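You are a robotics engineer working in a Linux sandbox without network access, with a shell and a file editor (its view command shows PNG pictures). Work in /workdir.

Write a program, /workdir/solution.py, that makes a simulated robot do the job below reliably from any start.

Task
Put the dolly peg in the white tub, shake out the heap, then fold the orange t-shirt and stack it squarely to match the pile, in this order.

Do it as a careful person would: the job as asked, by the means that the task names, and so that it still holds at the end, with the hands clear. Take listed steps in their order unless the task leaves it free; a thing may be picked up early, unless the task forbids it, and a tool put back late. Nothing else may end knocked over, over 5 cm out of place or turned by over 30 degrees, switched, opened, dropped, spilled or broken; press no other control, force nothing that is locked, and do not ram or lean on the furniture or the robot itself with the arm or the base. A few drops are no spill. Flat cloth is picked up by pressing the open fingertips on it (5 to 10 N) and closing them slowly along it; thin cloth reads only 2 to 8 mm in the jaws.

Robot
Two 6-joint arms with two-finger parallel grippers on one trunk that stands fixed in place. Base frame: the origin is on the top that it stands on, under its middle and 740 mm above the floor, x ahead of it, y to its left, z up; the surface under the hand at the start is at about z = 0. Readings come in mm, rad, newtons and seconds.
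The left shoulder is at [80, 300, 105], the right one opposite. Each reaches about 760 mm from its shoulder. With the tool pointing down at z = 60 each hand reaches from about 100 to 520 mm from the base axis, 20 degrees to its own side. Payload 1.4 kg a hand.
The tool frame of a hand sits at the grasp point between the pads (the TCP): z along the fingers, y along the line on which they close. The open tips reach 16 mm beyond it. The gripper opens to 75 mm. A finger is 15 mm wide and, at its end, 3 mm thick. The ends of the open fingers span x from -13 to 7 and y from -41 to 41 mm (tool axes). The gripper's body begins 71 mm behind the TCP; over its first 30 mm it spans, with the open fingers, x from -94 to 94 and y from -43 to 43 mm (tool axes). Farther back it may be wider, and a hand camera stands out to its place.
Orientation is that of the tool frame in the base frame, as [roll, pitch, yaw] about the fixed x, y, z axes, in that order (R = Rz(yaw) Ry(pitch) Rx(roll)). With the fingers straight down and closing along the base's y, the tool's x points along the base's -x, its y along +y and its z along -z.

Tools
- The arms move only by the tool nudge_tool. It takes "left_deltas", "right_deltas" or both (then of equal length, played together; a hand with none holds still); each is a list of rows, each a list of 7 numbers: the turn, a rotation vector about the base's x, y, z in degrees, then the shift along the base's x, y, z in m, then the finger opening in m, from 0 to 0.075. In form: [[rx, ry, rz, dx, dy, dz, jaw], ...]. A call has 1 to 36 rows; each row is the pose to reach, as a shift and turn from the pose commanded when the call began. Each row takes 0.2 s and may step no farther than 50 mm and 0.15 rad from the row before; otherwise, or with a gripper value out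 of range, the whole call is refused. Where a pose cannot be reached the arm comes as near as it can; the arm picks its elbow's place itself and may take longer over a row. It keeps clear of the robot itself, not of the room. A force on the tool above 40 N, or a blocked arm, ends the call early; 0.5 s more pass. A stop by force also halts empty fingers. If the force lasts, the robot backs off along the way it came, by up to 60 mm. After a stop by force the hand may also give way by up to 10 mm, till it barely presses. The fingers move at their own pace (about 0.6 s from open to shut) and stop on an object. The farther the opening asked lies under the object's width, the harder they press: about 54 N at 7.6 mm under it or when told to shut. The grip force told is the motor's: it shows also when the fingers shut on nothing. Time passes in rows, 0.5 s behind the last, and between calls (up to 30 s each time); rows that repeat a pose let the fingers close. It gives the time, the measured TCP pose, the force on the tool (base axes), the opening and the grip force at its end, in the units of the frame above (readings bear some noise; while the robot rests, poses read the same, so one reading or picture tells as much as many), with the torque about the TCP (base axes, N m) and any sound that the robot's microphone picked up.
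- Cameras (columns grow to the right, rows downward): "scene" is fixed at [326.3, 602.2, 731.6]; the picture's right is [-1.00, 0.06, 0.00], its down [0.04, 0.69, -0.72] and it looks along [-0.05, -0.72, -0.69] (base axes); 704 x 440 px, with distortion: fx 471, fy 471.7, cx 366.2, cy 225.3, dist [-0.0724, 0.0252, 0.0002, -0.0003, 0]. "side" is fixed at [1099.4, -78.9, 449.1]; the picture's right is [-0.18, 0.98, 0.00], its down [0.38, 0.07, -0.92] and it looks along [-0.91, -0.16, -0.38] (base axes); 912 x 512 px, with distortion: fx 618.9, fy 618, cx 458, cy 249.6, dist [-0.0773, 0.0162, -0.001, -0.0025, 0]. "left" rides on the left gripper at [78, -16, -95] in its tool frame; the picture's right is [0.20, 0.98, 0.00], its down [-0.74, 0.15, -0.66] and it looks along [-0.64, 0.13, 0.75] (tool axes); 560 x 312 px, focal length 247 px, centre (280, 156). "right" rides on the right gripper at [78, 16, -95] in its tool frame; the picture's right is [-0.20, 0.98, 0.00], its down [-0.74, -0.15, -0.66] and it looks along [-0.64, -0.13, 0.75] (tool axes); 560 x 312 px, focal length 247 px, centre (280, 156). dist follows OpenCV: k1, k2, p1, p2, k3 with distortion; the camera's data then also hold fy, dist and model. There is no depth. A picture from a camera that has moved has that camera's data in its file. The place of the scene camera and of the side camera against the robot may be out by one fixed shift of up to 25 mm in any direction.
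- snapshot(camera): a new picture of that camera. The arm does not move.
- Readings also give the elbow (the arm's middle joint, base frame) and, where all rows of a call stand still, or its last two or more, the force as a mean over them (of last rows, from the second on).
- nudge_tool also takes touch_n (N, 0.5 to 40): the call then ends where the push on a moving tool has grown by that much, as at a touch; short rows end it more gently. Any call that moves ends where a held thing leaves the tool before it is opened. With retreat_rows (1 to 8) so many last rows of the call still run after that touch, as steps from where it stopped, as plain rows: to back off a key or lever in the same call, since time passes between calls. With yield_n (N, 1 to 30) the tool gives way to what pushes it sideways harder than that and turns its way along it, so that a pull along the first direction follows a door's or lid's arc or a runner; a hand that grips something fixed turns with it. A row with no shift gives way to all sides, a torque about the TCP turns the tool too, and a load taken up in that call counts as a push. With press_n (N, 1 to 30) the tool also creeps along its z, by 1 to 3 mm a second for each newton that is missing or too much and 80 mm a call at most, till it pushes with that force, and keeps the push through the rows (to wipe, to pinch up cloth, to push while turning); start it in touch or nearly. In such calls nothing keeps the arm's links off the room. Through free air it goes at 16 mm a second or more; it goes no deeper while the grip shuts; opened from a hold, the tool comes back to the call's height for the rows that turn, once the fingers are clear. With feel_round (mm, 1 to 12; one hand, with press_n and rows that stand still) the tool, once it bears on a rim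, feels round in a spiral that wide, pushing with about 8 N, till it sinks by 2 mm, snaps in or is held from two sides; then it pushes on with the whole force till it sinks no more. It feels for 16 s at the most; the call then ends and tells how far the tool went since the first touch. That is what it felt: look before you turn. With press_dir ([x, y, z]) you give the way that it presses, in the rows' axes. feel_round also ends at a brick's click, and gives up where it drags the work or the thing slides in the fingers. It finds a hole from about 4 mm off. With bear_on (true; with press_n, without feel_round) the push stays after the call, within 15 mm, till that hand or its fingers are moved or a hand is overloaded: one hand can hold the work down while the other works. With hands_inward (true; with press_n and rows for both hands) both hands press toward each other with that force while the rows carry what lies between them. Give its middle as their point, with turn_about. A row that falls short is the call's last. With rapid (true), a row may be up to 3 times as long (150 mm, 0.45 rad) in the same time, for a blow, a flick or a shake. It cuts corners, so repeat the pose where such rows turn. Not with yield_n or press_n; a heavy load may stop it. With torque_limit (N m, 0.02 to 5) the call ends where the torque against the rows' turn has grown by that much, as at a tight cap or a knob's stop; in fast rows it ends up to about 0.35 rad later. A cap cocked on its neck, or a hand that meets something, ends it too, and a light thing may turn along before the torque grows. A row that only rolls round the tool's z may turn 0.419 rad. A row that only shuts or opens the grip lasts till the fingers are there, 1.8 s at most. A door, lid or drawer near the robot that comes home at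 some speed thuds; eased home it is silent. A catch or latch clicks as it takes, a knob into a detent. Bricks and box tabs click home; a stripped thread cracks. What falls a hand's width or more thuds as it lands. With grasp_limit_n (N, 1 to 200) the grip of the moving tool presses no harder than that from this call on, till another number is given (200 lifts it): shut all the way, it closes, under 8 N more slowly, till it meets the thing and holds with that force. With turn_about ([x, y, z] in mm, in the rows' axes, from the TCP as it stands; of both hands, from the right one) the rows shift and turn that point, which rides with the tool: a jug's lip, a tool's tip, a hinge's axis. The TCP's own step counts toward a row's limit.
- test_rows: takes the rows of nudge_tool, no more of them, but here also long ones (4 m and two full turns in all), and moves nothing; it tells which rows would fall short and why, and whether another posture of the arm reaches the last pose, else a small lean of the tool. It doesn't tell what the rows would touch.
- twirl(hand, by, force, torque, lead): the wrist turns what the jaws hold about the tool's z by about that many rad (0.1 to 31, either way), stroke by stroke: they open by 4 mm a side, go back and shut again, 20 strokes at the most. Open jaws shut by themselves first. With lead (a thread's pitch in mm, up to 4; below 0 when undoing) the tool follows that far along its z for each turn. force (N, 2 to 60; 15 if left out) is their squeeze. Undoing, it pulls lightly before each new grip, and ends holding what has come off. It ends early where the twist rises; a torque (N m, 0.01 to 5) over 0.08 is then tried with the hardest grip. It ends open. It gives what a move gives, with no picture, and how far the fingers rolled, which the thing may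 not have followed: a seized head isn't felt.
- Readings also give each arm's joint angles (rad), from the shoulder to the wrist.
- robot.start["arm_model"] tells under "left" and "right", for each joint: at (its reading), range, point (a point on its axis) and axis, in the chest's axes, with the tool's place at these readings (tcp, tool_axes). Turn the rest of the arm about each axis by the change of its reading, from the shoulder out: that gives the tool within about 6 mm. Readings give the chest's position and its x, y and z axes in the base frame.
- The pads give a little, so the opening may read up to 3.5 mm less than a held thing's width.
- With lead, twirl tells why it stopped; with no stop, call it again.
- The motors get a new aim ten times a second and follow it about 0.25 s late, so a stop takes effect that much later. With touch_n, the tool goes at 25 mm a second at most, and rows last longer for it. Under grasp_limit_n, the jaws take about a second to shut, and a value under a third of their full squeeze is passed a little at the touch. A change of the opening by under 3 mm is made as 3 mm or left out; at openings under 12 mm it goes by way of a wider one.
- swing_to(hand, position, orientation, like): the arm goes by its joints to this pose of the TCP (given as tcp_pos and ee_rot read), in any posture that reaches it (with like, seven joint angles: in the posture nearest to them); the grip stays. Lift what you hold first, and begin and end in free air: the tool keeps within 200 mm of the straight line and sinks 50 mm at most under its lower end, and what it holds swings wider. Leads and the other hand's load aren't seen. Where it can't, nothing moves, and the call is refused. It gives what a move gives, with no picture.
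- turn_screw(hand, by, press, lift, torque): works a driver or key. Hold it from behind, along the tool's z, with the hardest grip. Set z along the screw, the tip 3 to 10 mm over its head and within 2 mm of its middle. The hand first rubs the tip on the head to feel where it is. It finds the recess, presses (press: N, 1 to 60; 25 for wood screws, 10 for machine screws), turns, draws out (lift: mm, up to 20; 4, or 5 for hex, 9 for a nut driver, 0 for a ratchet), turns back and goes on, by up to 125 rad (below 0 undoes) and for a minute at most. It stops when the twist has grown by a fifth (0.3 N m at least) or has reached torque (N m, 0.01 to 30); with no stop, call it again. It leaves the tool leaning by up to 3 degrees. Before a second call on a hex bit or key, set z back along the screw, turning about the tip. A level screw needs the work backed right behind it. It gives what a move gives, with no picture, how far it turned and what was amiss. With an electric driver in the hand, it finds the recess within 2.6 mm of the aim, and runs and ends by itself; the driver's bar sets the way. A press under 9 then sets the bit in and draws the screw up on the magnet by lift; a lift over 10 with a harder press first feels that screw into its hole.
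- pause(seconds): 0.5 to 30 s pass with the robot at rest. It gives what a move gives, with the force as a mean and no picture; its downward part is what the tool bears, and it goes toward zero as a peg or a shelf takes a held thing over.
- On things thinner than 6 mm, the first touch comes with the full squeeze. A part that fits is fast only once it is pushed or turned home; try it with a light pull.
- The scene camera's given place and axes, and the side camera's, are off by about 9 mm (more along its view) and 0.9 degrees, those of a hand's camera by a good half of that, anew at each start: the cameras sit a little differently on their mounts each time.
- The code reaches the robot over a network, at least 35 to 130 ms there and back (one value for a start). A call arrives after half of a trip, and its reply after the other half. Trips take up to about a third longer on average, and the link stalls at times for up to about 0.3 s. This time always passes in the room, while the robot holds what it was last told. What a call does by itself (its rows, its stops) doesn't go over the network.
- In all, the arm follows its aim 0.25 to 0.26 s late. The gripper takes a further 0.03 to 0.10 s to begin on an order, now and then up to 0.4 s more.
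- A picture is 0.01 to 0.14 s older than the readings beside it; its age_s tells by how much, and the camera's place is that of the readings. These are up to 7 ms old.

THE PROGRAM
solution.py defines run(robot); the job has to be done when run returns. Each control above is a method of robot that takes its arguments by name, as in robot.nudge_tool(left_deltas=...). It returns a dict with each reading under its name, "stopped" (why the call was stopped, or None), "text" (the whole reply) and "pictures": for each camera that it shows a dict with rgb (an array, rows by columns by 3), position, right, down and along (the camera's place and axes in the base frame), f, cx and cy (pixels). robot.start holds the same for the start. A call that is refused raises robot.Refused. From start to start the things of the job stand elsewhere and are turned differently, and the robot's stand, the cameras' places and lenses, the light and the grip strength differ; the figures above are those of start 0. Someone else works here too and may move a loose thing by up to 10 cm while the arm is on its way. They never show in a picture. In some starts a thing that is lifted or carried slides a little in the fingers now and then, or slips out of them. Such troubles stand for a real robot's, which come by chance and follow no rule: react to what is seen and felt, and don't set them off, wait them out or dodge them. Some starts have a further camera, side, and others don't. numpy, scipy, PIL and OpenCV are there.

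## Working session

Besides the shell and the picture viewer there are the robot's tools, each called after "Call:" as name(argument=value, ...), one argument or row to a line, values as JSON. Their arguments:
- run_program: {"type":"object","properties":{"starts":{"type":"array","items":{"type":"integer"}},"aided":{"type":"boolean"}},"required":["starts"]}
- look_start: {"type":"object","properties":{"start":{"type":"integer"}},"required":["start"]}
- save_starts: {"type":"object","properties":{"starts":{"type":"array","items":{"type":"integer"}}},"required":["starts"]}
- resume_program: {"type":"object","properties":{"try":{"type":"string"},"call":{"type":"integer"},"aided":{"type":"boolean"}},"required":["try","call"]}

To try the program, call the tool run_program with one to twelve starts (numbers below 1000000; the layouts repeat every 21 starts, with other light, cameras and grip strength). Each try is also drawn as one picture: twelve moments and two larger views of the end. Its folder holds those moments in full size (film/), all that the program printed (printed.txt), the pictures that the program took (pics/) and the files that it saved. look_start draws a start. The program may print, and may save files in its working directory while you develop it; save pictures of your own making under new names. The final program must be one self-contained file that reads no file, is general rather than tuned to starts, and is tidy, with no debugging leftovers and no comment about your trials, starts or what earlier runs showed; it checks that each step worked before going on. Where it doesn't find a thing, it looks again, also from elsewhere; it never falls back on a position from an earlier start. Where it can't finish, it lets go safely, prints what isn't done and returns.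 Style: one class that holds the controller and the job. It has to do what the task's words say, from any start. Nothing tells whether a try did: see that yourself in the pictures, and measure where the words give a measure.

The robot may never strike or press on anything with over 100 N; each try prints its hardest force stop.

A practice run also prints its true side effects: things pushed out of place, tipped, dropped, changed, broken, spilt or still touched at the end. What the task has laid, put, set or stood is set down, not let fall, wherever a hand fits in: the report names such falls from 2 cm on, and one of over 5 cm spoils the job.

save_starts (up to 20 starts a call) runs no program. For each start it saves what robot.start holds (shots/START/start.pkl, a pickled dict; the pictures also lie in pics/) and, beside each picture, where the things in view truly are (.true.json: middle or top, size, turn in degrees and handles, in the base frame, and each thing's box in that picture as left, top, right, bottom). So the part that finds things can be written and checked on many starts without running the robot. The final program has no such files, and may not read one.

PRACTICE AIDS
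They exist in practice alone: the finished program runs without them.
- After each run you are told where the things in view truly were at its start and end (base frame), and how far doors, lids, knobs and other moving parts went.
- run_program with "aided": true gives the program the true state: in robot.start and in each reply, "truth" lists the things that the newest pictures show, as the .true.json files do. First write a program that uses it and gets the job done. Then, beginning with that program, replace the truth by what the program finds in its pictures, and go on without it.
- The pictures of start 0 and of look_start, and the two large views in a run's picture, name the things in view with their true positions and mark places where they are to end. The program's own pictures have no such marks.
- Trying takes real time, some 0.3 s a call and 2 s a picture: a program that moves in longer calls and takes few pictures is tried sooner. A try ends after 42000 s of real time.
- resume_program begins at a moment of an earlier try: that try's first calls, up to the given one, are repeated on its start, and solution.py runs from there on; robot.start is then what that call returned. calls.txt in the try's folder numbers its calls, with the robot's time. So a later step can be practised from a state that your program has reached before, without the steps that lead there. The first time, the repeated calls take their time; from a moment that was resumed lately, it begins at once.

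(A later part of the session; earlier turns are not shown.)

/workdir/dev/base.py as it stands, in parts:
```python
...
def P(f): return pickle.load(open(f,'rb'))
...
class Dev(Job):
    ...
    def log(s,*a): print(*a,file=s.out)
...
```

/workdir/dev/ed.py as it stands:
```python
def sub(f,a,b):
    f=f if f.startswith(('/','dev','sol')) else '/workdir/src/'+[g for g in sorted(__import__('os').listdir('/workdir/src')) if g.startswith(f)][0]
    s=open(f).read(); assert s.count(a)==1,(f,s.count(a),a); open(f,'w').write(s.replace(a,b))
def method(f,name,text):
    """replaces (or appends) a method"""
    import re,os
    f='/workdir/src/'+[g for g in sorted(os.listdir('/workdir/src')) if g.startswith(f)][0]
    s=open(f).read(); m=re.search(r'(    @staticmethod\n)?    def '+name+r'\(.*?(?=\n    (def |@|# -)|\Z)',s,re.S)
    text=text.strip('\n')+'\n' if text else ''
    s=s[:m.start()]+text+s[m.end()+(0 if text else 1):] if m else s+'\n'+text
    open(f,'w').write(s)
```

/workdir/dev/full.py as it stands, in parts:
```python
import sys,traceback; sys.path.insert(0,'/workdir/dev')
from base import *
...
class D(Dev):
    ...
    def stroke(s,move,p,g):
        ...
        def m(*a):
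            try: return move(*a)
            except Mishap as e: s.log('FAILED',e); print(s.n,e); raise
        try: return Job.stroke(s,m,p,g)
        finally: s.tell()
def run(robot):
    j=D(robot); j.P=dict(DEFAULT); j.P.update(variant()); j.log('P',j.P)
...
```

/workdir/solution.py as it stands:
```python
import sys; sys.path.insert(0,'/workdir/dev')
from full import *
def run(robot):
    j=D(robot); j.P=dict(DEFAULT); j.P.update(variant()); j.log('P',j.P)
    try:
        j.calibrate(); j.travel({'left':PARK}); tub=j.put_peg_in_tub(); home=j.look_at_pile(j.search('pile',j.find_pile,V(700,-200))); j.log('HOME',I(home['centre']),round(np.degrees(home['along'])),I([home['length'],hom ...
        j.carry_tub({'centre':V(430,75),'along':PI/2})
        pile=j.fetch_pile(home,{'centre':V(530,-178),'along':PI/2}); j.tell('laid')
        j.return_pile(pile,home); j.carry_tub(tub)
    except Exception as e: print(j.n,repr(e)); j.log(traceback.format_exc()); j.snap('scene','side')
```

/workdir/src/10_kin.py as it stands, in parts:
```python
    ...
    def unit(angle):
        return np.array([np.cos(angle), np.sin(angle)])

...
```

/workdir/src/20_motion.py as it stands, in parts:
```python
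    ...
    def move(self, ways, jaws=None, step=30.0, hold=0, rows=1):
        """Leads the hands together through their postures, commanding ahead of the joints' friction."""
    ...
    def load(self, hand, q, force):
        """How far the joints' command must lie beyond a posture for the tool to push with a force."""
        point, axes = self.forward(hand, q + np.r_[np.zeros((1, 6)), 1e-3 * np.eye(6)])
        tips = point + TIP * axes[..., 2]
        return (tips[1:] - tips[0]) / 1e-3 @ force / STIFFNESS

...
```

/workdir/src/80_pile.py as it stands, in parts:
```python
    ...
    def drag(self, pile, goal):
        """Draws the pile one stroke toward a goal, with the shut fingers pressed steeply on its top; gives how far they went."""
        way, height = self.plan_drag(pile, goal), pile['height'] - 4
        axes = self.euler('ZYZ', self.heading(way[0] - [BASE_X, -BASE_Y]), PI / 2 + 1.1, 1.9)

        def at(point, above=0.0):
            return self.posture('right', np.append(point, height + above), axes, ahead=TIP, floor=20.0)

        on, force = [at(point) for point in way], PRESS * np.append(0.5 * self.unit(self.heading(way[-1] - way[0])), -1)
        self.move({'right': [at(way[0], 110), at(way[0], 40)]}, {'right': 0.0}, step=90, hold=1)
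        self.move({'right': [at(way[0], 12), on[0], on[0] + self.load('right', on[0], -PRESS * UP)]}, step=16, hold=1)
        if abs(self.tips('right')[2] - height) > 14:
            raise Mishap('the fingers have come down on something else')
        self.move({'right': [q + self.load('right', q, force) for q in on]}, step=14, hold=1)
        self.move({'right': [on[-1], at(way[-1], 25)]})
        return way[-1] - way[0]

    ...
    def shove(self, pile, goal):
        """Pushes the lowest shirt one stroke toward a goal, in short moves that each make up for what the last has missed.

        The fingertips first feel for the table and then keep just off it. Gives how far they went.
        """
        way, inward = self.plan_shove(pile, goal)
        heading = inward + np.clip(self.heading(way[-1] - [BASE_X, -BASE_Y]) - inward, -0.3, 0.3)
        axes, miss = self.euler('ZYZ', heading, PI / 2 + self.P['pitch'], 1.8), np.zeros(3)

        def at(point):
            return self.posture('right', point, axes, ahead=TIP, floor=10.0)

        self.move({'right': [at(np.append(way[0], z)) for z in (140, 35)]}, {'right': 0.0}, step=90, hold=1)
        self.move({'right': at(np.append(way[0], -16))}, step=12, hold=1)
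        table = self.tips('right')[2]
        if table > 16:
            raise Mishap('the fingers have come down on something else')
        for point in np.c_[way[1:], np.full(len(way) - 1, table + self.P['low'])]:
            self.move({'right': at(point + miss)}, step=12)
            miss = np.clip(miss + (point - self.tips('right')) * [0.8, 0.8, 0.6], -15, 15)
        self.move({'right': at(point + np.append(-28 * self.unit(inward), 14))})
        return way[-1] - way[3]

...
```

Call:
run_program(
  starts=[1,3,7,9,11,13,17,20],
  aided=true,
)

```text
start 1: the program ran to its end; ended at 257 s after 235 calls; force stops 10, the hardest at 40 N; side effects: tee pile tipped; tee pile tipped; tee pile on the floor; tee pile on the floor; tee pile was pushed out of place; tee pile was pushed out of place; picture: runs/052_start1/film.png
truly, at the start (base frame, mm): dolly peg middle [451.0, -272.0, 9.0], turned 3.0 degrees; dolly tub top [538.0, -276.0, 4.0], turned 2.0 degrees; orange t-shirt middle [236.0, -197.0, 32.0], its own corners (two of the hem, then the upper outer ends) [[240.0, -276.0, 1.0], [231.0, -204.0, 1.0], [334.0, -148.0, 1.0], [159.0, -252.0, 1.0]], the middle of its top edge [258.0, -113.0, 5.0], 21% lying open; white tub middle [538.0, -276.0, 23.0], turned 2.0 degrees; brass thumb nut middle [500.0, 336.0, -185.0], turned -180.0 degrees; brass thumb nut middle [554.0, 336.0, -185.0], turned -180.0 degrees; fretwork board middle [527.0, 228.0, -190.0], turned 180.0 degrees; brass thumb nut middle [608.0, 336.0, -185.0], turned -180.0 degrees; folded blue t-shirt middle [761.0, -186.0, 31.0], turned 28.0 degrees; folded white t-shirt middle [773.0, -184.0, 10.0], turned 25.0 degrees
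truly, at the end (base frame, mm): dolly peg middle [501.0, -274.0, 13.0], turned -2.0 degrees; dolly tub top [519.0, -268.0, 4.0], turned 1.0 degrees; orange t-shirt middle [236.0, -197.0, 32.0], its own corners (two of the hem, then the upper outer ends) [[240.0, -276.0, 1.0], [231.0, -204.0, 1.0], [334.0, -148.0, 1.0], [159.0, -252.0, 1.0]], the middle of its top edge [258.0, -113.0, 5.0], 21% lying open; white tub middle [519.0, -268.0, 23.0], turned 1.0 degrees
low=4,pitch=0.8
119 a move was cut short
129 a move was cut short
139 a move was cut short
149 a move was cut short
159 a move was cut short
169 a move was cut short
179 a move was cut short
189 a move was cut short
199 a move was cut short
209 a move was cut short

start 3: the program ran to its end; ended at 281 s after 250 calls; force stops 10, the hardest at 40 N; side effects: tee pile was pushed out of place; picture: runs/052_start3/film.png
truly, at the start (base frame, mm): dolly peg middle [444.0, -224.0, 9.0], turned 10.0 degrees; dolly tub top [545.0, -240.0, 4.0], turned -1.0 degrees; orange t-shirt middle [254.0, -203.0, 32.0], its own corners (two of the hem, then the upper outer ends) [[250.0, -124.0, 1.0], [259.0, -196.0, 1.0], [156.0, -252.0, 1.0], [331.0, -148.0, 1.0]], the middle of its top edge [232.0, -287.0, 5.0], 21% lying open; white tub middle [545.0, -240.0, 23.0], turned -1.0 degrees; folded blue t-shirt middle [812.0, -163.0, 31.0], turned 30.0 degrees
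truly, at the end (base frame, mm): dolly peg middle [533.0, -229.0, 13.0], turned 2.0 degrees; dolly tub top [528.0, -229.0, 4.0], turned -1.0 degrees; orange t-shirt middle [258.0, -203.0, 25.0], its own corners (two of the hem, then the upper outer ends) [[249.0, -124.0, 1.0], [258.0, -196.0, 1.0], [156.0, -252.0, 1.0], [331.0, -148.0, 1.0]], the middle of its top edge [232.0, -287.0, 5.0], 20% lying open; white tub middle [528.0, -229.0, 23.0], turned -1.0 degrees; folded blue t-shirt middle [535.0, -417.0, 32.0], turned -1.0 degrees; folded white t-shirt middle [547.0, -395.0, -21.0], turned -1.0 degrees
low=4,pitch=0.8
134 a move was cut short
144 a move was cut short
154 a move was cut short
164 a move was cut short
174 a move was cut short
184 a move was cut short
194 a move was cut short
204 a move was cut short
214 a move was cut short
224 a move was cut short

start 7: the program ran to its end; ended at 294 s after 240 calls; force stops 10, the hardest at 40 N; side effects: tee pile tipped; tee pile on the floor; tee pile on the floor; tee pile was pushed out of place; tee pile was pushed out of place; picture: runs/052_start7/film.png
truly, at the start (base frame, mm): dolly peg middle [435.0, -298.0, 9.0], turned -18.0 degrees; dolly tub top [536.0, -287.0, 4.0], turned 0.0 degrees; orange t-shirt middle [254.0, -203.0, 32.0], its own corners (two of the hem, then the upper outer ends) [[250.0, -124.0, 1.0], [259.0, -196.0, 1.0], [156.0, -252.0, 1.0], [331.0, -148.0, 1.0]], the middle of its top edge [232.0, -287.0, 5.0], 21% lying open; white tub middle [536.0, -287.0, 23.0], turned 0.0 degrees; folded blue t-shirt middle [745.0, -189.0, 31.0], turned 17.0 degrees; folded white t-shirt middle [749.0, -187.0, 10.0], turned 14.0 degrees
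truly, at the end (base frame, mm): dolly peg middle [531.0, -284.0, 13.0], turned 176.0 degrees; dolly tub top [525.0, -282.0, 4.0], turned -1.0 degrees; orange t-shirt middle [258.0, -202.0, 27.0], its own corners (two of the hem, then the upper outer ends) [[249.0, -124.0, 1.0], [259.0, -196.0, 1.0], [156.0, -253.0, 1.0], [331.0, -148.0, 1.0]], the middle of its top edge [232.0, -287.0, 5.0], 20% lying open; white tub middle [525.0, -282.0, 23.0], turned -1.0 degrees
low=4,pitch=0.8
91 the fingers have come down on something else
124 a move was cut short
134 a move was cut short
144 a move was cut short
154 a move was cut short
164 a move was cut short
174 a move was cut short
184 a move was cut short
194 a move was cut short
204 a move was cut short
214 a move was cut short

start 9: the program ran to its end; ended at 273 s after 248 calls; force stops 10, the hardest at 44 N; side effects: tee pile tipped; tee pile tipped; tee pile on the floor; tee pile on the floor; tee pile was pushed out of place; tee pile was pushed out of place; picture: runs/052_start9/film.png
truly, at the start (base frame, mm): dolly peg middle [439.0, -282.0, 9.0], turned 26.0 degrees; dolly tub top [551.0, -314.0, 4.0], turned -8.0 degrees; orange t-shirt middle [236.0, -197.0, 32.0], its own corners (two of the hem, then the upper outer ends) [[240.0, -276.0, 1.0], [231.0, -204.0, 1.0], [334.0, -148.0, 1.0], [159.0, -252.0, 1.0]], the middle of its top edge [258.0, -113.0, 5.0], 21% lying open; white tub middle [551.0, -314.0, 23.0], turned -8.0 degrees; fretwork board middle [527.0, 228.0, -190.0], turned 180.0 degrees; folded blue t-shirt middle [774.0, -156.0, 31.0], turned -19.0 degrees; folded white t-shirt middle [779.0, -161.0, 10.0], turned -22.0 degrees
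truly, at the end (base frame, mm): dolly peg middle [541.0, -308.0, 13.0], turned -9.0 degrees; dolly tub top [541.0, -306.0, 4.0], turned -8.0 degrees; orange t-shirt middle [236.0, -197.0, 32.0], its own corners (two of the hem, then the upper outer ends) [[240.0, -276.0, 1.0], [231.0, -204.0, 1.0], [334.0, -148.0, 1.0], [159.0, -252.0, 1.0]], the middle of its top edge [258.0, -113.0, 5.0], 21% lying open; white tub middle [541.0, -306.0, 23.0], turned -8.0 degrees
low=4,pitch=0.8
132 a move was cut short
142 a move was cut short
152 a move was cut short
162 a move was cut short
172 a move was cut short
182 a move was cut short
192 a move was cut short
202 a move was cut short
212 a move was cut short
222 a move was cut short

start 11: the program ran to its end; ended at 260 s after 239 calls; force stops 10, the hardest at 40 N; side effects: tee pile tipped; tee pile tipped; tee pile on the floor; tee pile on the floor; tee pile was pushed out of place; tee pile was pushed out of place; picture: runs/052_start11/film.png
truly, at the start (base frame, mm): dolly peg middle [450.0, -237.0, 9.0], turned 7.0 degrees; dolly tub top [557.0, -298.0, 4.0], turned 8.0 degrees; orange t-shirt middle [236.0, -197.0, 32.0], its own corners (two of the hem, then the upper outer ends) [[240.0, -276.0, 1.0], [231.0, -204.0, 1.0], [334.0, -148.0, 1.0], [159.0, -252.0, 1.0]], the middle of its top edge [258.0, -113.0, 5.0], 21% lying open; white tub middle [557.0, -298.0, 23.0], turned 8.0 degrees; folded blue t-shirt middle [777.0, -220.0, 31.0], turned 28.0 degrees; folded white t-shirt middle [788.0, -218.0, 10.0], turned 25.0 degrees
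truly, at the end (base frame, mm): dolly peg middle [542.0, -293.0, 13.0], turned 7.0 degrees; dolly tub top [540.0, -294.0, 4.0], turned 7.0 degrees; orange t-shirt middle [236.0, -197.0, 32.0], its own corners (two of the hem, then the upper outer ends) [[240.0, -276.0, 1.0], [231.0, -204.0, 1.0], [334.0, -148.0, 1.0], [159.0, -252.0, 1.0]], the middle of its top edge [258.0, -113.0, 5.0], 21% lying open; white tub middle [540.0, -294.0, 23.0], turned 7.0 degrees
low=4,pitch=0.8
123 a move was cut short
133 a move was cut short
143 a move was cut short
153 a move was cut short
163 a move was cut short
173 a move was cut short
183 a move was cut short
193 a move was cut short
203 a move was cut short
213 a move was cut short

start 13: the program ran to its end; ended at 269 s after 239 calls; force stops 10, the hardest at 40 N; side effects: tee pile tipped; tee pile tipped; tee pile on the floor; tee pile on the floor; tee pile was pushed out of place; tee pile was pushed out of place; picture: runs/052_start13/film.png
truly, at the start (base frame, mm): dolly peg middle [452.0, -244.0, 9.0], turned 11.0 degrees; dolly tub top [550.0, -255.0, 4.0], turned 4.0 degrees; orange t-shirt middle [254.0, -203.0, 32.0], its own corners (two of the hem, then the upper outer ends) [[250.0, -124.0, 1.0], [259.0, -196.0, 1.0], [156.0, -252.0, 1.0], [331.0, -148.0, 1.0]], the middle of its top edge [232.0, -287.0, 5.0], 21% lying open; white tub middle [550.0, -255.0, 23.0], turned 4.0 degrees; folded blue t-shirt middle [734.0, -267.0, 31.0], turned 7.0 degrees; folded white t-shirt middle [738.0, -265.0, 10.0], turned 4.0 degrees
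truly, at the end (base frame, mm): dolly peg middle [533.0, -240.0, 13.0], turned 5.0 degrees; dolly tub top [532.0, -241.0, 4.0], turned 4.0 degrees; orange t-shirt middle [259.0, -202.0, 26.0], its own corners (two of the hem, then the upper outer ends) [[249.0, -124.0, 2.0], [257.0, -197.0, 1.0], [156.0, -253.0, 1.0], [331.0, -148.0, 1.0]], the middle of its top edge [232.0, -287.0, 5.0], 20% lying open; white tub middle [532.0, -241.0, 23.0], turned 4.0 degrees
low=4,pitch=0.8
123 a move was cut short
133 a move was cut short
143 a move was cut short
153 a move was cut short
163 a move was cut short
173 a move was cut short
183 a move was cut short
193 a move was cut short
203 a move was cut short
213 a move was cut short

start 17: the program ran to its end; ended at 296 s after 255 calls; force stops 10, the hardest at 40 N; side effects: tee pile tipped; tee pile on the floor; tee pile on the floor; tee pile was pushed out of place; tee pile was pushed out of place; picture: runs/052_start17/film.png
truly, at the start (base frame, mm): dolly peg middle [458.0, -271.0, 9.0], turned 7.0 degrees; dolly tub top [545.0, -275.0, 4.0], turned 1.0 degrees; orange t-shirt middle [236.0, -197.0, 32.0], its own corners (two of the hem, then the upper outer ends) [[240.0, -276.0, 1.0], [231.0, -204.0, 1.0], [334.0, -148.0, 1.0], [159.0, -252.0, 1.0]], the middle of its top edge [258.0, -113.0, 5.0], 21% lying open; white tub middle [545.0, -275.0, 23.0], turned 1.0 degrees; brass thumb nut middle [446.0, 336.0, -185.0], turned -180.0 degrees; brass thumb nut middle [500.0, 336.0, -185.0], turned -180.0 degrees; round pocket frame middle [312.0, 218.0, -180.0], turned -180.0 degrees; brass thumb nut middle [554.0, 336.0, -185.0], turned -180.0 degrees; fretwork board middle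 [527.0, 228.0, -190.0], turned 180.0 degrees; folded blue t-shirt middle [748.0, -221.0, 31.0], turned 20.0 degrees; green glass wedge middle [167.0, 312.0, -183.0], turned 96.0 degrees; folded white t-shirt middle [753.0, -218.0, 10.0], turned 17.0 degrees; red glass wedge middle [97.0, 312.0, -183.0], turned -76.0 degrees; slab glass board middle [97.0, 228.0, -196.0], turned 180.0 degrees
truly, at the end (base frame, mm): dolly peg middle [524.0, -283.0, 13.0], turned -7.0 degrees; dolly tub top [548.0, -272.0, 4.0], turned 0.0 degrees; orange t-shirt middle [236.0, -197.0, 32.0], its own corners (two of the hem, then the upper outer ends) [[240.0, -276.0, 1.0], [231.0, -204.0, 1.0], [334.0, -148.0, 1.0], [159.0, -252.0, 1.0]], the middle of its top edge [258.0, -113.0, 5.0], 21% lying open; white tub middle [548.0, -272.0, 23.0], turned 0.0 degrees
low=4,pitch=0.8
116 a move was cut short
126 a move was cut short
136 a move was cut short
146 a move was cut short
156 a move was cut short
166 a move was cut short
176 a move was cut short
186 a move was cut short
196 a move was cut short
206 a move was cut short

start 20: the program ran to its end; ended at 290 s after 257 calls; force stops 10, the hardest at 40 N; side effects: tee pile tipped; tee pile tipped; tee pile on the floor; tee pile on the floor; tee pile was pushed out of place; tee pile was pushed out of place; picture: runs/052_start20/film.png
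truly, at the start (base frame, mm): dolly peg middle [435.0, -228.0, 9.0], turned -7.0 degrees; dolly tub top [549.0, -244.0, 4.0], turned 3.0 degrees; orange t-shirt middle [254.0, -203.0, 32.0], its own corners (two of the hem, then the upper outer ends) [[250.0, -124.0, 1.0], [259.0, -196.0, 1.0], [156.0, -252.0, 1.0], [331.0, -148.0, 1.0]], the middle of its top edge [232.0, -287.0, 5.0], 21% lying open; white tub middle [549.0, -244.0, 23.0], turned 3.0 degrees; folded blue t-shirt middle [800.0, -194.0, 31.0], turned 35.0 degrees; folded white t-shirt middle [811.0, -192.0, 10.0], turned 33.0 degrees
truly, at the end (base frame, mm): dolly peg middle [560.0, -239.0, 13.0], turned 94.0 degrees; dolly tub top [550.0, -236.0, 4.0], turned 3.0 degrees; orange t-shirt middle [256.0, -203.0, 28.0], its own corners (two of the hem, then the upper outer ends) [[249.0, -124.0, 1.0], [258.0, -196.0, 1.0], [156.0, -252.0, 1.0], [331.0, -148.0, 1.0]], the middle of its top edge [232.0, -287.0, 5.0], 20% lying open; white tub middle [550.0, -236.0, 23.0], turned 3.0 degrees
low=4,pitch=0.8
129 a move was cut short
139 a move was cut short
149 a move was cut short
159 a move was cut short
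169 a move was cut short
179 a move was cut short
189 a move was cut short
199 a move was cut short
209 a move was cut short
219 a move was cut short
```

```bash
cd /workdir; python3 dev/strokes.py 052 | sed 's/orange[-0-9. ]*//'
```

```text
-- 1
HOME (756,-187) 119 (225,188)
laid -> blue 541,-177,11 white +3,+1,-2 
shove (530,-179) 102 (222,186) -> blue 541,-177,11 white +3,+1,-2 w0. z 
shove (529,-178) 101 (223,187) -> blue 541,-177,11 white +3,+1,-2 w0. z 
shove (529,-179) 101 (223,186) -> blue 541,-177,11 white +3,+1,-2 w0. z 
shove (528,-178) 101 (222,186) -> blue 541,-177,11 white +3,+1,-2 w0. z 
shove (528,-179) 101 (221,186) -> blue 541,-177,11 white +3,+1,-2 w0. z 
shove (529,-179) 102 (222,186) -> blue 541,-177,11 white +3,+1,-2 w0. z 
shove (528,-178) 101 (222,186) -> blue 541,-177,11 white +3,+1,-2 w0. z 
shove (529,-178) 102 (223,186) -> blue 541,-177,11 white +3,+1,-2 w0. z 
shove (528,-178) 102 (222,187) -> blue 541,-177,11 white +3,+1,-2 w0. z 
shove (529,-178) 102 (222,186) -> blue 541,-177,11 white +3,+1,-2 w0. z 
-- 3
HOME (826,-153) 122 (221,184)
laid -> blue 516,-192,10 white +4,+0,-3 
shove (524,-187) 100 (219,187) -> blue 516,-192,10 white +4,+0,-3 w0. z 
shove (524,-187) 100 (217,187) -> blue 516,-192,10 white +4,+0,-3 w0. z 
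shove (523,-187) 100 (217,187) -> blue 516,-192,10 white +4,+0,-3 w0. z 
shove (524,-186) 101 (218,187) -> blue 516,-192,10 white +4,+0,-3 w0. z 
shove (523,-185) 101 (218,185) -> blue 516,-192,10 white +4,+0,-3 w0. z 
shove (524,-186) 101 (217,187) -> blue 516,-192,10 white +4,+0,-3 w0. z 
shove (524,-187) 100 (218,187) -> blue 516,-192,10 white +4,+0,-3 w0. z 
shove (523,-187) 100 (217,187) -> blue 516,-192,10 white +4,+0,-3 w0. z 
shove (524,-186) 101 (217,186) -> blue 516,-192,10 white +4,+0,-3 w0. z 
shove (523,-186) 101 (217,187) -> blue 516,-192,10 white +4,+0,-3 w0. z 
-- 7
HOME (741,-182) 110 (218,182)
laid -> blue 534,-182,7 white +6,+2,-3 
shove (526,-179) 97 (218,181) -> blue 534,-182,7 white +6,+2,-3 w0. z 
shove (528,-179) 98 (221,181) -> blue 534,-182,7 white +6,+2,-3 w0. z 
shove (526,-180) 97 (218,182) -> blue 534,-182,7 white +6,+2,-3 w0. z 
shove (526,-179) 97 (217,182) -> blue 534,-182,7 white +6,+2,-3 w0. z 
shove (526,-179) 97 (218,181) -> blue 534,-182,7 white +6,+2,-3 w0. z 
shove (525,-180) 96 (218,182) -> blue 534,-182,7 white +6,+2,-3 w0. z 
shove (526,-180) 97 (217,182) -> blue 534,-182,7 white +6,+2,-3 w0. z 
shove (527,-179) 97 (218,182) -> blue 534,-182,7 white +6,+2,-3 w0. z 
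shove (526,-179) 97 (218,181) -> blue 534,-182,7 white +6,+2,-3 w0. z 
shove (526,-180) 97 (218,182) -> blue 534,-182,7 white +6,+2,-3 w0. z 
-- 9
HOME (780,-163) 72 (223,184)
laid -> blue 540,-170,-12 white +13,-1,-3 
shove (543,-177) 79 (222,183) -> blue 540,-170,-12 white +13,-1,-3 w0. z 
shove (542,-177) 78 (221,183) -> blue 540,-170,-12 white +13,-1,-3 w0. z 
shove (543,-177) 78 (222,183) -> blue 540,-170,-12 white +13,-1,-3 w0. z 
shove (542,-177) 78 (222,182) -> blue 540,-170,-12 white +13,-1,-3 w0. z 
shove (542,-177) 78 (222,182) -> blue 540,-170,-12 white +13,-1,-3 w0. z 
shove (542,-177) 78 (222,183) -> blue 540,-170,-12 white +13,-1,-3 w0. z 
shove (542,-177) 78 (221,183) -> blue 540,-170,-12 white +13,-1,-3 w0. z 
shove (543,-178) 78 (222,183) -> blue 540,-170,-12 white +13,-1,-3 w0. z 
shove (543,-178) 78 (222,183) -> blue 540,-170,-12 white +13,-1,-3 w0. z 
shove (542,-177) 78 (221,182) -> blue 540,-170,-12 white +13,-1,-3 w0. z 
-- 11
HOME (771,-216) 120 (223,187)
laid -> blue 552,-179,12 white +4,+1,-3 
shove (540,-177) 102 (221,185) -> blue 552,-179,12 white +4,+1,-3 w0. z 
shove (541,-177) 102 (220,184) -> blue 552,-179,12 white +4,+1,-3 w0. z 
shove (540,-178) 102 (220,184) -> blue 552,-179,12 white +4,+1,-3 w0. z 
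shove (541,-177) 102 (221,185) -> blue 552,-179,12 white +4,+1,-3 w0. z 
shove (541,-178) 102 (221,184) -> blue 552,-179,12 white +4,+1,-3 w0. z 
shove (541,-177) 102 (221,184) -> blue 552,-179,12 white +4,+1,-3 w0. z 
shove (541,-178) 102 (222,184) -> blue 552,-179,12 white +4,+1,-3 w0. z 
shove (540,-178) 102 (220,184) -> blue 552,-179,12 white +4,+1,-3 w0. z 
shove (541,-177) 102 (222,185) -> blue 552,-179,12 white +4,+1,-3 w0. z 
shove (541,-178) 102 (220,184) -> blue 552,-179,12 white +4,+1,-3 w0. z 
-- 13
HOME (732,-282) 98 (223,187)
laid -> blue 537,-170,5 white +7,+1,-3 
shove (532,-180) 95 (222,184) -> blue 537,-170,5 white +7,+1,-3 w0. z 
shove (531,-180) 94 (221,185) -> blue 537,-170,5 white +7,+1,-3 w0. z 
shove (531,-180) 94 (221,186) -> blue 537,-170,5 white +7,+1,-3 w0. z 
shove (531,-180) 94 (221,186) -> blue 537,-170,5 white +7,+1,-3 w0. z 
shove (530,-181) 94 (219,186) -> blue 537,-170,5 white +7,+1,-3 w0. z 
shove (531,-180) 94 (219,186) -> blue 537,-170,5 white +7,+1,-3 w0. z 
shove (531,-181) 94 (219,186) -> blue 537,-170,5 white +7,+1,-3 w0. z 
shove (530,-180) 94 (221,185) -> blue 537,-170,5 white +7,+1,-3 w0. z 
shove (531,-180) 94 (221,185) -> blue 537,-170,5 white +7,+1,-3 w0. z 
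shove (530,-181) 94 (219,186) -> blue 537,-170,5 white +7,+1,-3 w0. z 
-- 17
HOME (740,-216) 113 (229,185)
laid -> blue 537,-182,4 white +8,+1,-3 
shove (527,-182) 96 (226,180) -> blue 537,-182,4 white +8,+1,-3 w0. z 
shove (525,-183) 94 (223,180) -> blue 537,-182,4 white +8,+1,-3 w0. z 
shove (528,-184) 96 (224,183) -> blue 537,-182,4 white +8,+1,-3 w0. z 
shove (525,-183) 94 (223,182) -> blue 537,-182,4 white +8,+1,-3 w0. z 
shove (525,-183) 94 (224,181) -> blue 537,-182,4 white +8,+1,-3 w0. z 
shove (526,-183) 94 (223,181) -> blue 537,-182,4 white +8,+1,-3 w0. z 
shove (525,-183) 94 (223,182) -> blue 537,-182,4 white +8,+1,-3 w0. z 
shove (526,-182) 95 (223,181) -> blue 537,-182,4 white +8,+1,-3 w0. z 
shove (526,-183) 94 (223,181) -> blue 537,-182,4 white +8,+1,-3 w0. z 
shove (526,-183) 94 (223,181) -> blue 537,-182,4 white +8,+1,-3 w0. z 
-- 20
HOME (795,-203) 126 (220,184)
laid -> blue 538,-169,5 white +7,+1,-3 
shove (528,-176) 94 (219,183) -> blue 538,-169,5 white +7,+1,-3 w0. z 
shove (527,-176) 94 (219,183) -> blue 538,-169,5 white +7,+1,-3 w0. z 
shove (527,-176) 95 (218,183) -> blue 538,-169,5 white +7,+1,-3 w0. z 
shove (527,-176) 94 (217,182) -> blue 538,-169,5 white +7,+1,-3 w0. z 
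shove (527,-176) 94 (217,182) -> blue 538,-169,5 white +7,+1,-3 w0. z 
shove (527,-176) 94 (219,183) -> blue 538,-169,5 white +7,+1,-3 w0. z 
shove (527,-175) 94 (217,182) -> blue 538,-169,5 white +7,+1,-3 w0. z 
shove (527,-175) 94 (217,182) -> blue 538,-169,5 white +7,+1,-3 w0. z 
shove (528,-176) 95 (219,183) -> blue 538,-169,5 white +7,+1,-3 w0. z 
shove (527,-176) 95 (219,182) -> blue 538,-169,5 white +7,+1,-3 w0. z 
```

```bash
cd /workdir; grep -A9 'STROKE shove' runs/052_start1/log.txt | cut -c1-260| head -12; grep -B6 -A3 'FAILED the fingers' runs/052_start7/log.txt | cut -c1-160; grep -h 'touch_down' runs/052_start*/log.txt | cut -c1-140 | head -6
```

```text
STROKE shove pile (530,-179) 102 (222,186)
[118] shove<m t=135/190  |r (373,-169,25) e(-7,-2,-9) F(0,0,1) w=0.0
[119] shove<m t=137/202 stopped in row 6 (right hand): the force on the tool passed its limit at 40 N (the readings are from after the stop); the commanded pose is now the measured one |r (385,-166,5) e(0,0,0) F(1,0,0) w=0.0
     > stops so far: 1, the hardest at 40 N
     > stopped in row 6 (right hand): the force on the tool passed its limit at 40 N (the readings are from after the stop); the commanded pose is now the measured one
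FAILED a move was cut short
[120] rise<withdraw t=138/221  |r (384,-168,187) e(9,2,17) F(0,0,-1) w=0.0
     > stops so far: 1, the hardest at 40 N
[121] swing_to time_s: 138.5 left_tcp_pos: [226.7, 373.5, 345.6] left_ee_rot: [3.072, 0.829, -2.845] left_contact_force: [0.6, 0.2, -0.8] left_wrist_torque: [-0.01, 0.01, 0.0] left_grip_width: 0.0 left_gripper_force
[122] travel<look_down t=140/225  |r (581,-211,225) e(-1,-3,-2) F(-5,1,-4) w=0.0
--
STROKE shove pile (529,-178) 101 (223,187)
[84] travel<look_down t=107/131  |r (490,65,215) e(5,-4,-10) F(6,4,2) w=0.0
[86] travel<look_down t=109/134  |r (348,32,196) e(-2,-1,-11) F(4,2,0) w=0.0
TRUE tub tub (442,74) -1 orange (210,-301,2) (354,-133,4) (306,-102,3) (137,-251,8) neck (232,-287,5) own (250,-124,1) (259,-196,1) (156,-252,1) (331,-148,1) to
STROKE drag pile (741,-182) 110 (218,182)
[90] drag<m t=112/140  |r (704,-228,79) e(0,-7,1) F(-6,-1,-1) w=0.0
[91] drag<m t=115/145  |r (695,-228,24) e(43,3,74) F(-2,-1,12) w=0.0
FAILED the fingers have come down on something else
[92] rise<withdraw t=117/148  |r (644,-234,181) e(0,-2,11) F(-1,0,0) w=0.0
[93] travel<look_down t=119/151  |r (718,-222,233) e(-2,-1,4) F(-2,0,0) w=0.0
[95] travel<look_down t=121/153  |r (592,-182,189) e(-2,0,-7) F(-5,2,-2) w=0.0
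[40] touch_down<take_peg t=38/35  |r (437,-279,17) e(0,0,9) F(1,1,8) w=36.1
[52] touch_down<put_peg_in_tub t=52/56  |r (530,-277,27) e(2,0,4) F(2,0,4) w=15.6
[44] touch_down<take_peg t=42/42  |r (439,-236,15) e(1,0,7) F(1,0,6) w=35.6
[56] touch_down<put_peg_in_tub t=56/70  |r (550,-294,25) e(1,1,4) F(6,-2,6) w=16.0
[44] touch_down<take_peg t=43/45  |r (446,-258,17) e(0,-2,9) F(2,0,9) w=36.0
[56] touch_down<put_peg_in_tub t=58/71  |r (550,-265,30) e(3,0,8) F(2,0,1) w=15.9
```

```bash
cd /workdir; python3 - <<'E'
import sys; sys.path.insert(0,'dev')
from ed import *
sub('80',"""        self.move({'right': at(np.append(way[0], -16))}, step=12, hold=1)
""","""        q = at(np.append(way[0], 9))
        self.move({'right': [q, q + self.load('right', q, -7 * UP)]}, step=12, hold=1)
""")
sub('80',"height) > 14:","height) > 20:")
E
sed -i "s/j.return_pile(pile,home); j.carry_tub(tub)/j.return_pile(pile,home)/; s/tub=j.put_peg_in_tub();/tub=j.search('tub',j.find_tub);/" solution.py
cat > queue.txt <<'E'
low=4,pitch=0.8
low=4,pitch=0.8
low=4,pitch=0.8
low=4,pitch=0.8
E
```

```text
(no output)
```

Call:
run_program(
  starts=[7,11,13,20],
  aided=true,
)

```text
start 7: the program ran to its end; ended at 230 s after 187 calls; force stops 10, the hardest at 40 N; side effects: tee pile was pushed out of place; dolly tub was pushed out of place; picture: runs/053_start7/film.png
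truly, at the start (base frame, mm): dolly peg middle [435.0, -298.0, 9.0], turned -18.0 degrees; dolly tub top [536.0, -287.0, 4.0], turned 0.0 degrees; orange t-shirt middle [254.0, -203.0, 32.0], its own corners (two of the hem, then the upper outer ends) [[250.0, -124.0, 1.0], [259.0, -196.0, 1.0], [156.0, -252.0, 1.0], [331.0, -148.0, 1.0]], the middle of its top edge [232.0, -287.0, 5.0], 21% lying open; white tub middle [536.0, -287.0, 23.0], turned 0.0 degrees; folded blue t-shirt middle [745.0, -189.0, 31.0], turned 17.0 degrees; folded white t-shirt middle [749.0, -187.0, 10.0], turned 14.0 degrees
truly, at the end (base frame, mm): dolly peg middle [435.0, -298.0, 9.0], turned -18.0 degrees; dolly tub top [441.0, 72.0, 4.0], turned -1.0 degrees; orange t-shirt middle [255.0, -203.0, 28.0], its own corners (two of the hem, then the upper outer ends) [[249.0, -124.0, 1.0], [258.0, -196.0, 1.0], [156.0, -252.0, 1.0], [331.0, -148.0, 1.0]], the middle of its top edge [232.0, -287.0, 5.0], 21% lying open; folded blue t-shirt middle [534.0, -180.0, 31.0], turned 8.0 degrees; folded white t-shirt middle [539.0, -178.0, 10.0], turned 5.0 degrees; white tub middle [441.0, 72.0, 23.0], turned -1.0 degrees
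low=4,pitch=0.8
80 a move was cut short
91 a move was cut short
102 a move was cut short
113 a move was cut short
124 a move was cut short
135 a move was cut short
146 a move was cut short
157 a move was cut short
168 a move was cut short
179 a move was cut short

start 11: the program ran to its end; ended at 218 s after 195 calls; force stops 10, the hardest at 41 N; side effects: tee pile was pushed out of place; dolly tub was pushed out of place; picture: runs/053_start11/film.png
truly, at the start (base frame, mm): dolly peg middle [450.0, -237.0, 9.0], turned 7.0 degrees; dolly tub top [557.0, -298.0, 4.0], turned 8.0 degrees; orange t-shirt middle [236.0, -197.0, 32.0], its own corners (two of the hem, then the upper outer ends) [[240.0, -276.0, 1.0], [231.0, -204.0, 1.0], [334.0, -148.0, 1.0], [159.0, -252.0, 1.0]], the middle of its top edge [258.0, -113.0, 5.0], 21% lying open; white tub middle [557.0, -298.0, 23.0], turned 8.0 degrees; folded blue t-shirt middle [777.0, -220.0, 31.0], turned 28.0 degrees; folded white t-shirt middle [788.0, -218.0, 10.0], turned 25.0 degrees
truly, at the end (base frame, mm): dolly peg middle [450.0, -237.0, 9.0], turned 7.0 degrees; dolly tub top [451.0, 89.0, 4.0], turned 1.0 degrees; orange t-shirt middle [236.0, -197.0, 32.0], its own corners (two of the hem, then the upper outer ends) [[240.0, -276.0, 1.0], [231.0, -204.0, 1.0], [334.0, -148.0, 1.0], [159.0, -252.0, 1.0]], the middle of its top edge [258.0, -113.0, 5.0], 21% lying open; folded blue t-shirt middle [545.0, -178.0, 31.0], turned 15.0 degrees; folded white t-shirt middle [548.0, -176.0, 10.0], turned 12.0 degrees; white tub middle [451.0, 89.0, 23.0], turned 1.0 degrees
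low=4,pitch=0.8
88 a move was cut short
99 a move was cut short
110 a move was cut short
121 a move was cut short
132 a move was cut short
143 a move was cut short
154 a move was cut short
165 a move was cut short
176 a move was cut short
187 a move was cut short

start 13: the program ran to its end; ended at 224 s after 195 calls; force stops 10, the hardest at 40 N; side effects: tee pile was pushed out of place; dolly tub was pushed out of place; picture: runs/053_start13/film.png
truly, at the start (base frame, mm): dolly peg middle [452.0, -244.0, 9.0], turned 11.0 degrees; dolly tub top [550.0, -255.0, 4.0], turned 4.0 degrees; orange t-shirt middle [254.0, -203.0, 32.0], its own corners (two of the hem, then the upper outer ends) [[250.0, -124.0, 1.0], [259.0, -196.0, 1.0], [156.0, -252.0, 1.0], [331.0, -148.0, 1.0]], the middle of its top edge [232.0, -287.0, 5.0], 21% lying open; white tub middle [550.0, -255.0, 23.0], turned 4.0 degrees; folded blue t-shirt middle [734.0, -267.0, 31.0], turned 7.0 degrees; folded white t-shirt middle [738.0, -265.0, 10.0], turned 4.0 degrees
truly, at the end (base frame, mm): dolly peg middle [450.0, -243.0, 9.0], turned 8.0 degrees; dolly tub top [437.0, 96.0, 4.0], turned 3.0 degrees; orange t-shirt middle [257.0, -203.0, 26.0], its own corners (two of the hem, then the upper outer ends) [[249.0, -124.0, 1.0], [257.0, -197.0, 1.0], [156.0, -252.0, 1.0], [331.0, -148.0, 1.0]], the middle of its top edge [232.0, -287.0, 5.0], 21% lying open; folded blue t-shirt middle [535.0, -169.0, 31.0], turned 5.0 degrees; folded white t-shirt middle [541.0, -168.0, 10.0], turned 3.0 degrees; white tub middle [437.0, 96.0, 23.0], turned 3.0 degrees
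low=4,pitch=0.8
88 a move was cut short
99 a move was cut short
110 a move was cut short
121 a move was cut short
132 a move was cut short
143 a move was cut short
154 a move was cut short
165 a move was cut short
176 a move was cut short
187 a move was cut short

start 20: the program ran to its end; ended at 228 s after 202 calls; force stops 10, the hardest at 46 N; side effects: tee pile was pushed out of place; dolly tub was pushed out of place; picture: runs/053_start20/film.png
truly, at the start (base frame, mm): dolly peg middle [435.0, -228.0, 9.0], turned -7.0 degrees; dolly tub top [549.0, -244.0, 4.0], turned 3.0 degrees; orange t-shirt middle [254.0, -203.0, 32.0], its own corners (two of the hem, then the upper outer ends) [[250.0, -124.0, 1.0], [259.0, -196.0, 1.0], [156.0, -252.0, 1.0], [331.0, -148.0, 1.0]], the middle of its top edge [232.0, -287.0, 5.0], 21% lying open; white tub middle [549.0, -244.0, 23.0], turned 3.0 degrees; folded blue t-shirt middle [800.0, -194.0, 31.0], turned 35.0 degrees; folded white t-shirt middle [811.0, -192.0, 10.0], turned 33.0 degrees
truly, at the end (base frame, mm): dolly peg middle [435.0, -228.0, 9.0], turned -7.0 degrees; dolly tub top [445.0, 92.0, 4.0], turned 1.0 degrees; orange t-shirt middle [255.0, -203.0, 28.0], its own corners (two of the hem, then the upper outer ends) [[250.0, -124.0, 1.0], [258.0, -197.0, 1.0], [156.0, -252.0, 1.0], [331.0, -148.0, 1.0]], the middle of its top edge [232.0, -287.0, 5.0], 21% lying open; folded blue t-shirt middle [541.0, -170.0, 31.0], turned 5.0 degrees; folded white t-shirt middle [549.0, -168.0, 10.0], turned 2.0 degrees; white tub middle [445.0, 92.0, 23.0], turned 1.0 degrees
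low=4,pitch=0.8
95 a move was cut short
106 a move was cut short
117 a move was cut short
128 a move was cut short
139 a move was cut short
150 a move was cut short
161 a move was cut short
172 a move was cut short
183 a move was cut short
194 a move was cut short
```

```bash
cd /workdir; python3 dev/strokes.py 053 | sed 's/orange[-0-9. ]*//'; grep 'shove' runs/053_start7/log.txt | cut -c1-100| sed 's/shove<m t=[0-9/]*//' | head -24
```

```text
-- 7
HOME (742,-184) 109 (220,182)
laid -> blue 534,-180,8 white +5,+1,-3 
shove (527,-179) 98 (216,180) -> blue 534,-180,8 white +5,+1,-3 w0. z -4
shove (529,-179) 99 (219,180) -> blue 534,-180,8 white +5,+1,-3 w0. z -5
shove (527,-178) 97 (218,181) -> blue 534,-180,8 white +5,+1,-3 w0. z -4
shove (528,-180) 98 (216,181) -> blue 534,-180,8 white +5,+1,-3 w0. z -5
shove (528,-180) 98 (217,180) -> blue 534,-180,8 white +5,+1,-3 w0. z -5
shove (528,-180) 97 (217,181) -> blue 534,-180,8 white +5,+1,-3 w0. z -4
shove (529,-180) 98 (217,181) -> blue 534,-180,8 white +5,+1,-3 w0. z -5
shove (528,-180) 97 (217,181) -> blue 534,-180,8 white +5,+1,-3 w0. z -5
shove (528,-180) 97 (217,182) -> blue 534,-180,8 white +5,+1,-3 w0. z -5
shove (528,-179) 98 (219,180) -> blue 534,-180,8 white +5,+1,-3 w0. z -4
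-- 11
HOME (772,-218) 120 (224,186)
laid -> blue 545,-178,15 white +3,+1,-3 
shove (533,-178) 105 (222,185) -> blue 545,-178,15 white +3,+1,-3 w0. z 0
shove (533,-179) 105 (221,185) -> blue 545,-178,15 white +3,+1,-3 w0. z 1
shove (533,-179) 105 (221,184) -> blue 545,-178,15 white +3,+1,-3 w0. z 1
shove (533,-179) 105 (222,185) -> blue 545,-178,15 white +3,+1,-3 w0. z 1
shove (533,-179) 105 (222,186) -> blue 545,-178,15 white +3,+1,-3 w0. z 1
shove (533,-179) 105 (221,185) -> blue 545,-178,15 white +3,+1,-3 w0. z 1
shove (533,-178) 105 (221,184) -> blue 545,-178,15 white +3,+1,-3 w0. z 1
shove (533,-179) 105 (221,184) -> blue 545,-178,15 white +3,+1,-3 w0. z 2
shove (533,-179) 105 (221,184) -> blue 545,-178,15 white +3,+1,-3 w0. z 1
shove (533,-179) 105 (221,185) -> blue 545,-178,15 white +3,+1,-3 w0. z 1
-- 13
HOME (732,-282) 98 (223,189)
laid -> blue 535,-169,5 white +6,+0,-2 
shove (529,-180) 95 (220,186) -> blue 535,-169,5 white +6,+0,-2 w0. z 1
shove (529,-179) 95 (221,185) -> blue 535,-169,5 white +6,+0,-2 w0. z 2
shove (529,-179) 95 (221,185) -> blue 535,-169,5 white +6,+0,-2 w0. z 2
shove (529,-179) 95 (221,185) -> blue 535,-169,5 white +6,+0,-2 w0. z 2
shove (528,-179) 95 (221,184) -> blue 535,-169,5 white +6,+0,-2 w0. z 2
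shove (528,-178) 95 (220,184) -> blue 535,-169,5 white +6,+0,-2 w0. z 2
shove (529,-179) 95 (221,184) -> blue 535,-169,5 white +6,+0,-2 w0. z 1
shove (529,-179) 94 (221,186) -> blue 535,-169,5 white +6,+0,-2 w0. z 2
shove (529,-180) 95 (220,185) -> blue 535,-169,5 white +6,+0,-2 w0. z 2
shove (528,-180) 94 (221,186) -> blue 535,-169,5 white +6,+0,-2 w0. z 2
-- 20
HOME (795,-204) 126 (221,184)
laid -> blue 541,-170,5 white +8,+1,-3 
shove (529,-178) 94 (217,183) -> blue 541,-170,5 white +8,+1,-3 w0. z 0
shove (529,-178) 94 (217,183) -> blue 541,-170,5 white +8,+1,-3 w0. z 0
shove (529,-178) 94 (217,183) -> blue 541,-170,5 white +8,+1,-3 w0. z 1
shove (529,-177) 94 (218,184) -> blue 541,-170,5 white +8,+1,-3 w0. z 0
shove (529,-178) 94 (217,183) -> blue 541,-170,5 white +8,+1,-3 w0. z 0
shove (529,-177) 94 (219,183) -> blue 541,-170,5 white +8,+1,-3 w0. z 1
shove (529,-178) 94 (217,184) -> blue 541,-170,5 white +8,+1,-3 w0. z 0
shove (529,-177) 94 (219,183) -> blue 541,-170,5 white +8,+1,-3 w0. z 0
shove (529,-177) 94 (219,184) -> blue 541,-170,5 white +8,+1,-3 w0. z 1
shove (529,-177) 94 (219,184) -> blue 541,-170,5 white +8,+1,-3 w0. z 1
STROKE shove pile (527,-179) 98 (216,180)
[78]   |r (380,-174,29) e(-4,-1,-6) F(0,0,2) w=0.0
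[79]   |r (373,-175,-4) e(25,11,27) F(0,-1,9) w=0.0
[80]  stopped in row 5 (right hand): the force on the tool passed its limit at 40 N
STROKE shove pile (529,-179) 99 (219,180)
[89]   |r (382,-173,29) e(-3,0,-6) F(0,0,2) w=0.0
[90]   |r (374,-175,-5) e(25,11,27) F(-2,-1,8) w=0.0
[91]  stopped in row 5 (right hand): the force on the tool passed its limit at 40 N
STROKE shove pile (527,-178) 97 (218,181)
[100]   |r (378,-173,27) e(-6,-2,-7) F(1,0,2) w=0.0
[101]   |r (374,-174,-4) e(26,10,28) F(2,0,9) w=0.0
[102]  stopped in row 5 (right hand): the force on the tool passed its limit at 40 
STROKE shove pile (528,-180) 98 (216,181)
[111]   |r (382,-174,28) e(-3,-1,-7) F(0,-1,2) w=0.0
[112]   |r (375,-176,-5) e(26,10,27) F(1,0,7) w=0.0
[113]  stopped in row 5 (right hand): the force on the tool passed its limit at 40 
STROKE shove pile (528,-180) 98 (217,180)
[122]   |r (381,-174,29) e(-4,-1,-6) F(0,0,1) w=0.0
[123]   |r (372,-175,-5) e(24,11,27) F(-1,-1,10) w=0.0
[124]  stopped in row 4 (right hand): the force on the tool passed its limit at 40 
STROKE shove pile (528,-180) 97 (217,181)
[133]   |r (380,-176,28) e(-5,-2,-7) F(-1,-2,1) w=0.0
[134]   |r (375,-176,-4) e(26,10,27) F(3,-1,7) w=0.0
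[135]  stopped in row 5 (right hand): the force on the tool passed its limit at 40 
```

```bash
cd /workdir; python3 - <<'E'
import sys; sys.path.insert(0,'dev')
from ed import *
sub('80',"""        for point in np.c_[way[1:], np.full(len(way) - 1, table + self.P['low'])]:
""","""        self.move({'right': at(np.append(way[0] - 6 * self.unit(inward), table + 15))}, hold=1)
        for point in np.c_[way[1:], np.full(len(way) - 1, table + self.P['low'])]:
""")
E
sed -i "s/j.return_pile(pile,home)/j.P['cap']=1; j.return_pile(pile,home)/" solution.py
python3 - <<'E'
import sys; sys.path.insert(0,'/workdir/dev')
from ed import *
sub('dev/full.py',"except Mishap as e: s.log('FAILED',e); print(s.n,e); raise","except Mishap as e:\n                s.log('FAILED',e); print(s.n,e); s.fails=getattr(s,'fails',0)+1\n                if s.fails>3: raise RuntimeError('dev fails')\n                raise")
E
cat > queue.txt <<'E'
low=8,pitch=0.8
low=8,pitch=0.8
low=8,pitch=0.8
low=8,pitch=0.8
E
```

```text
(no output)
```

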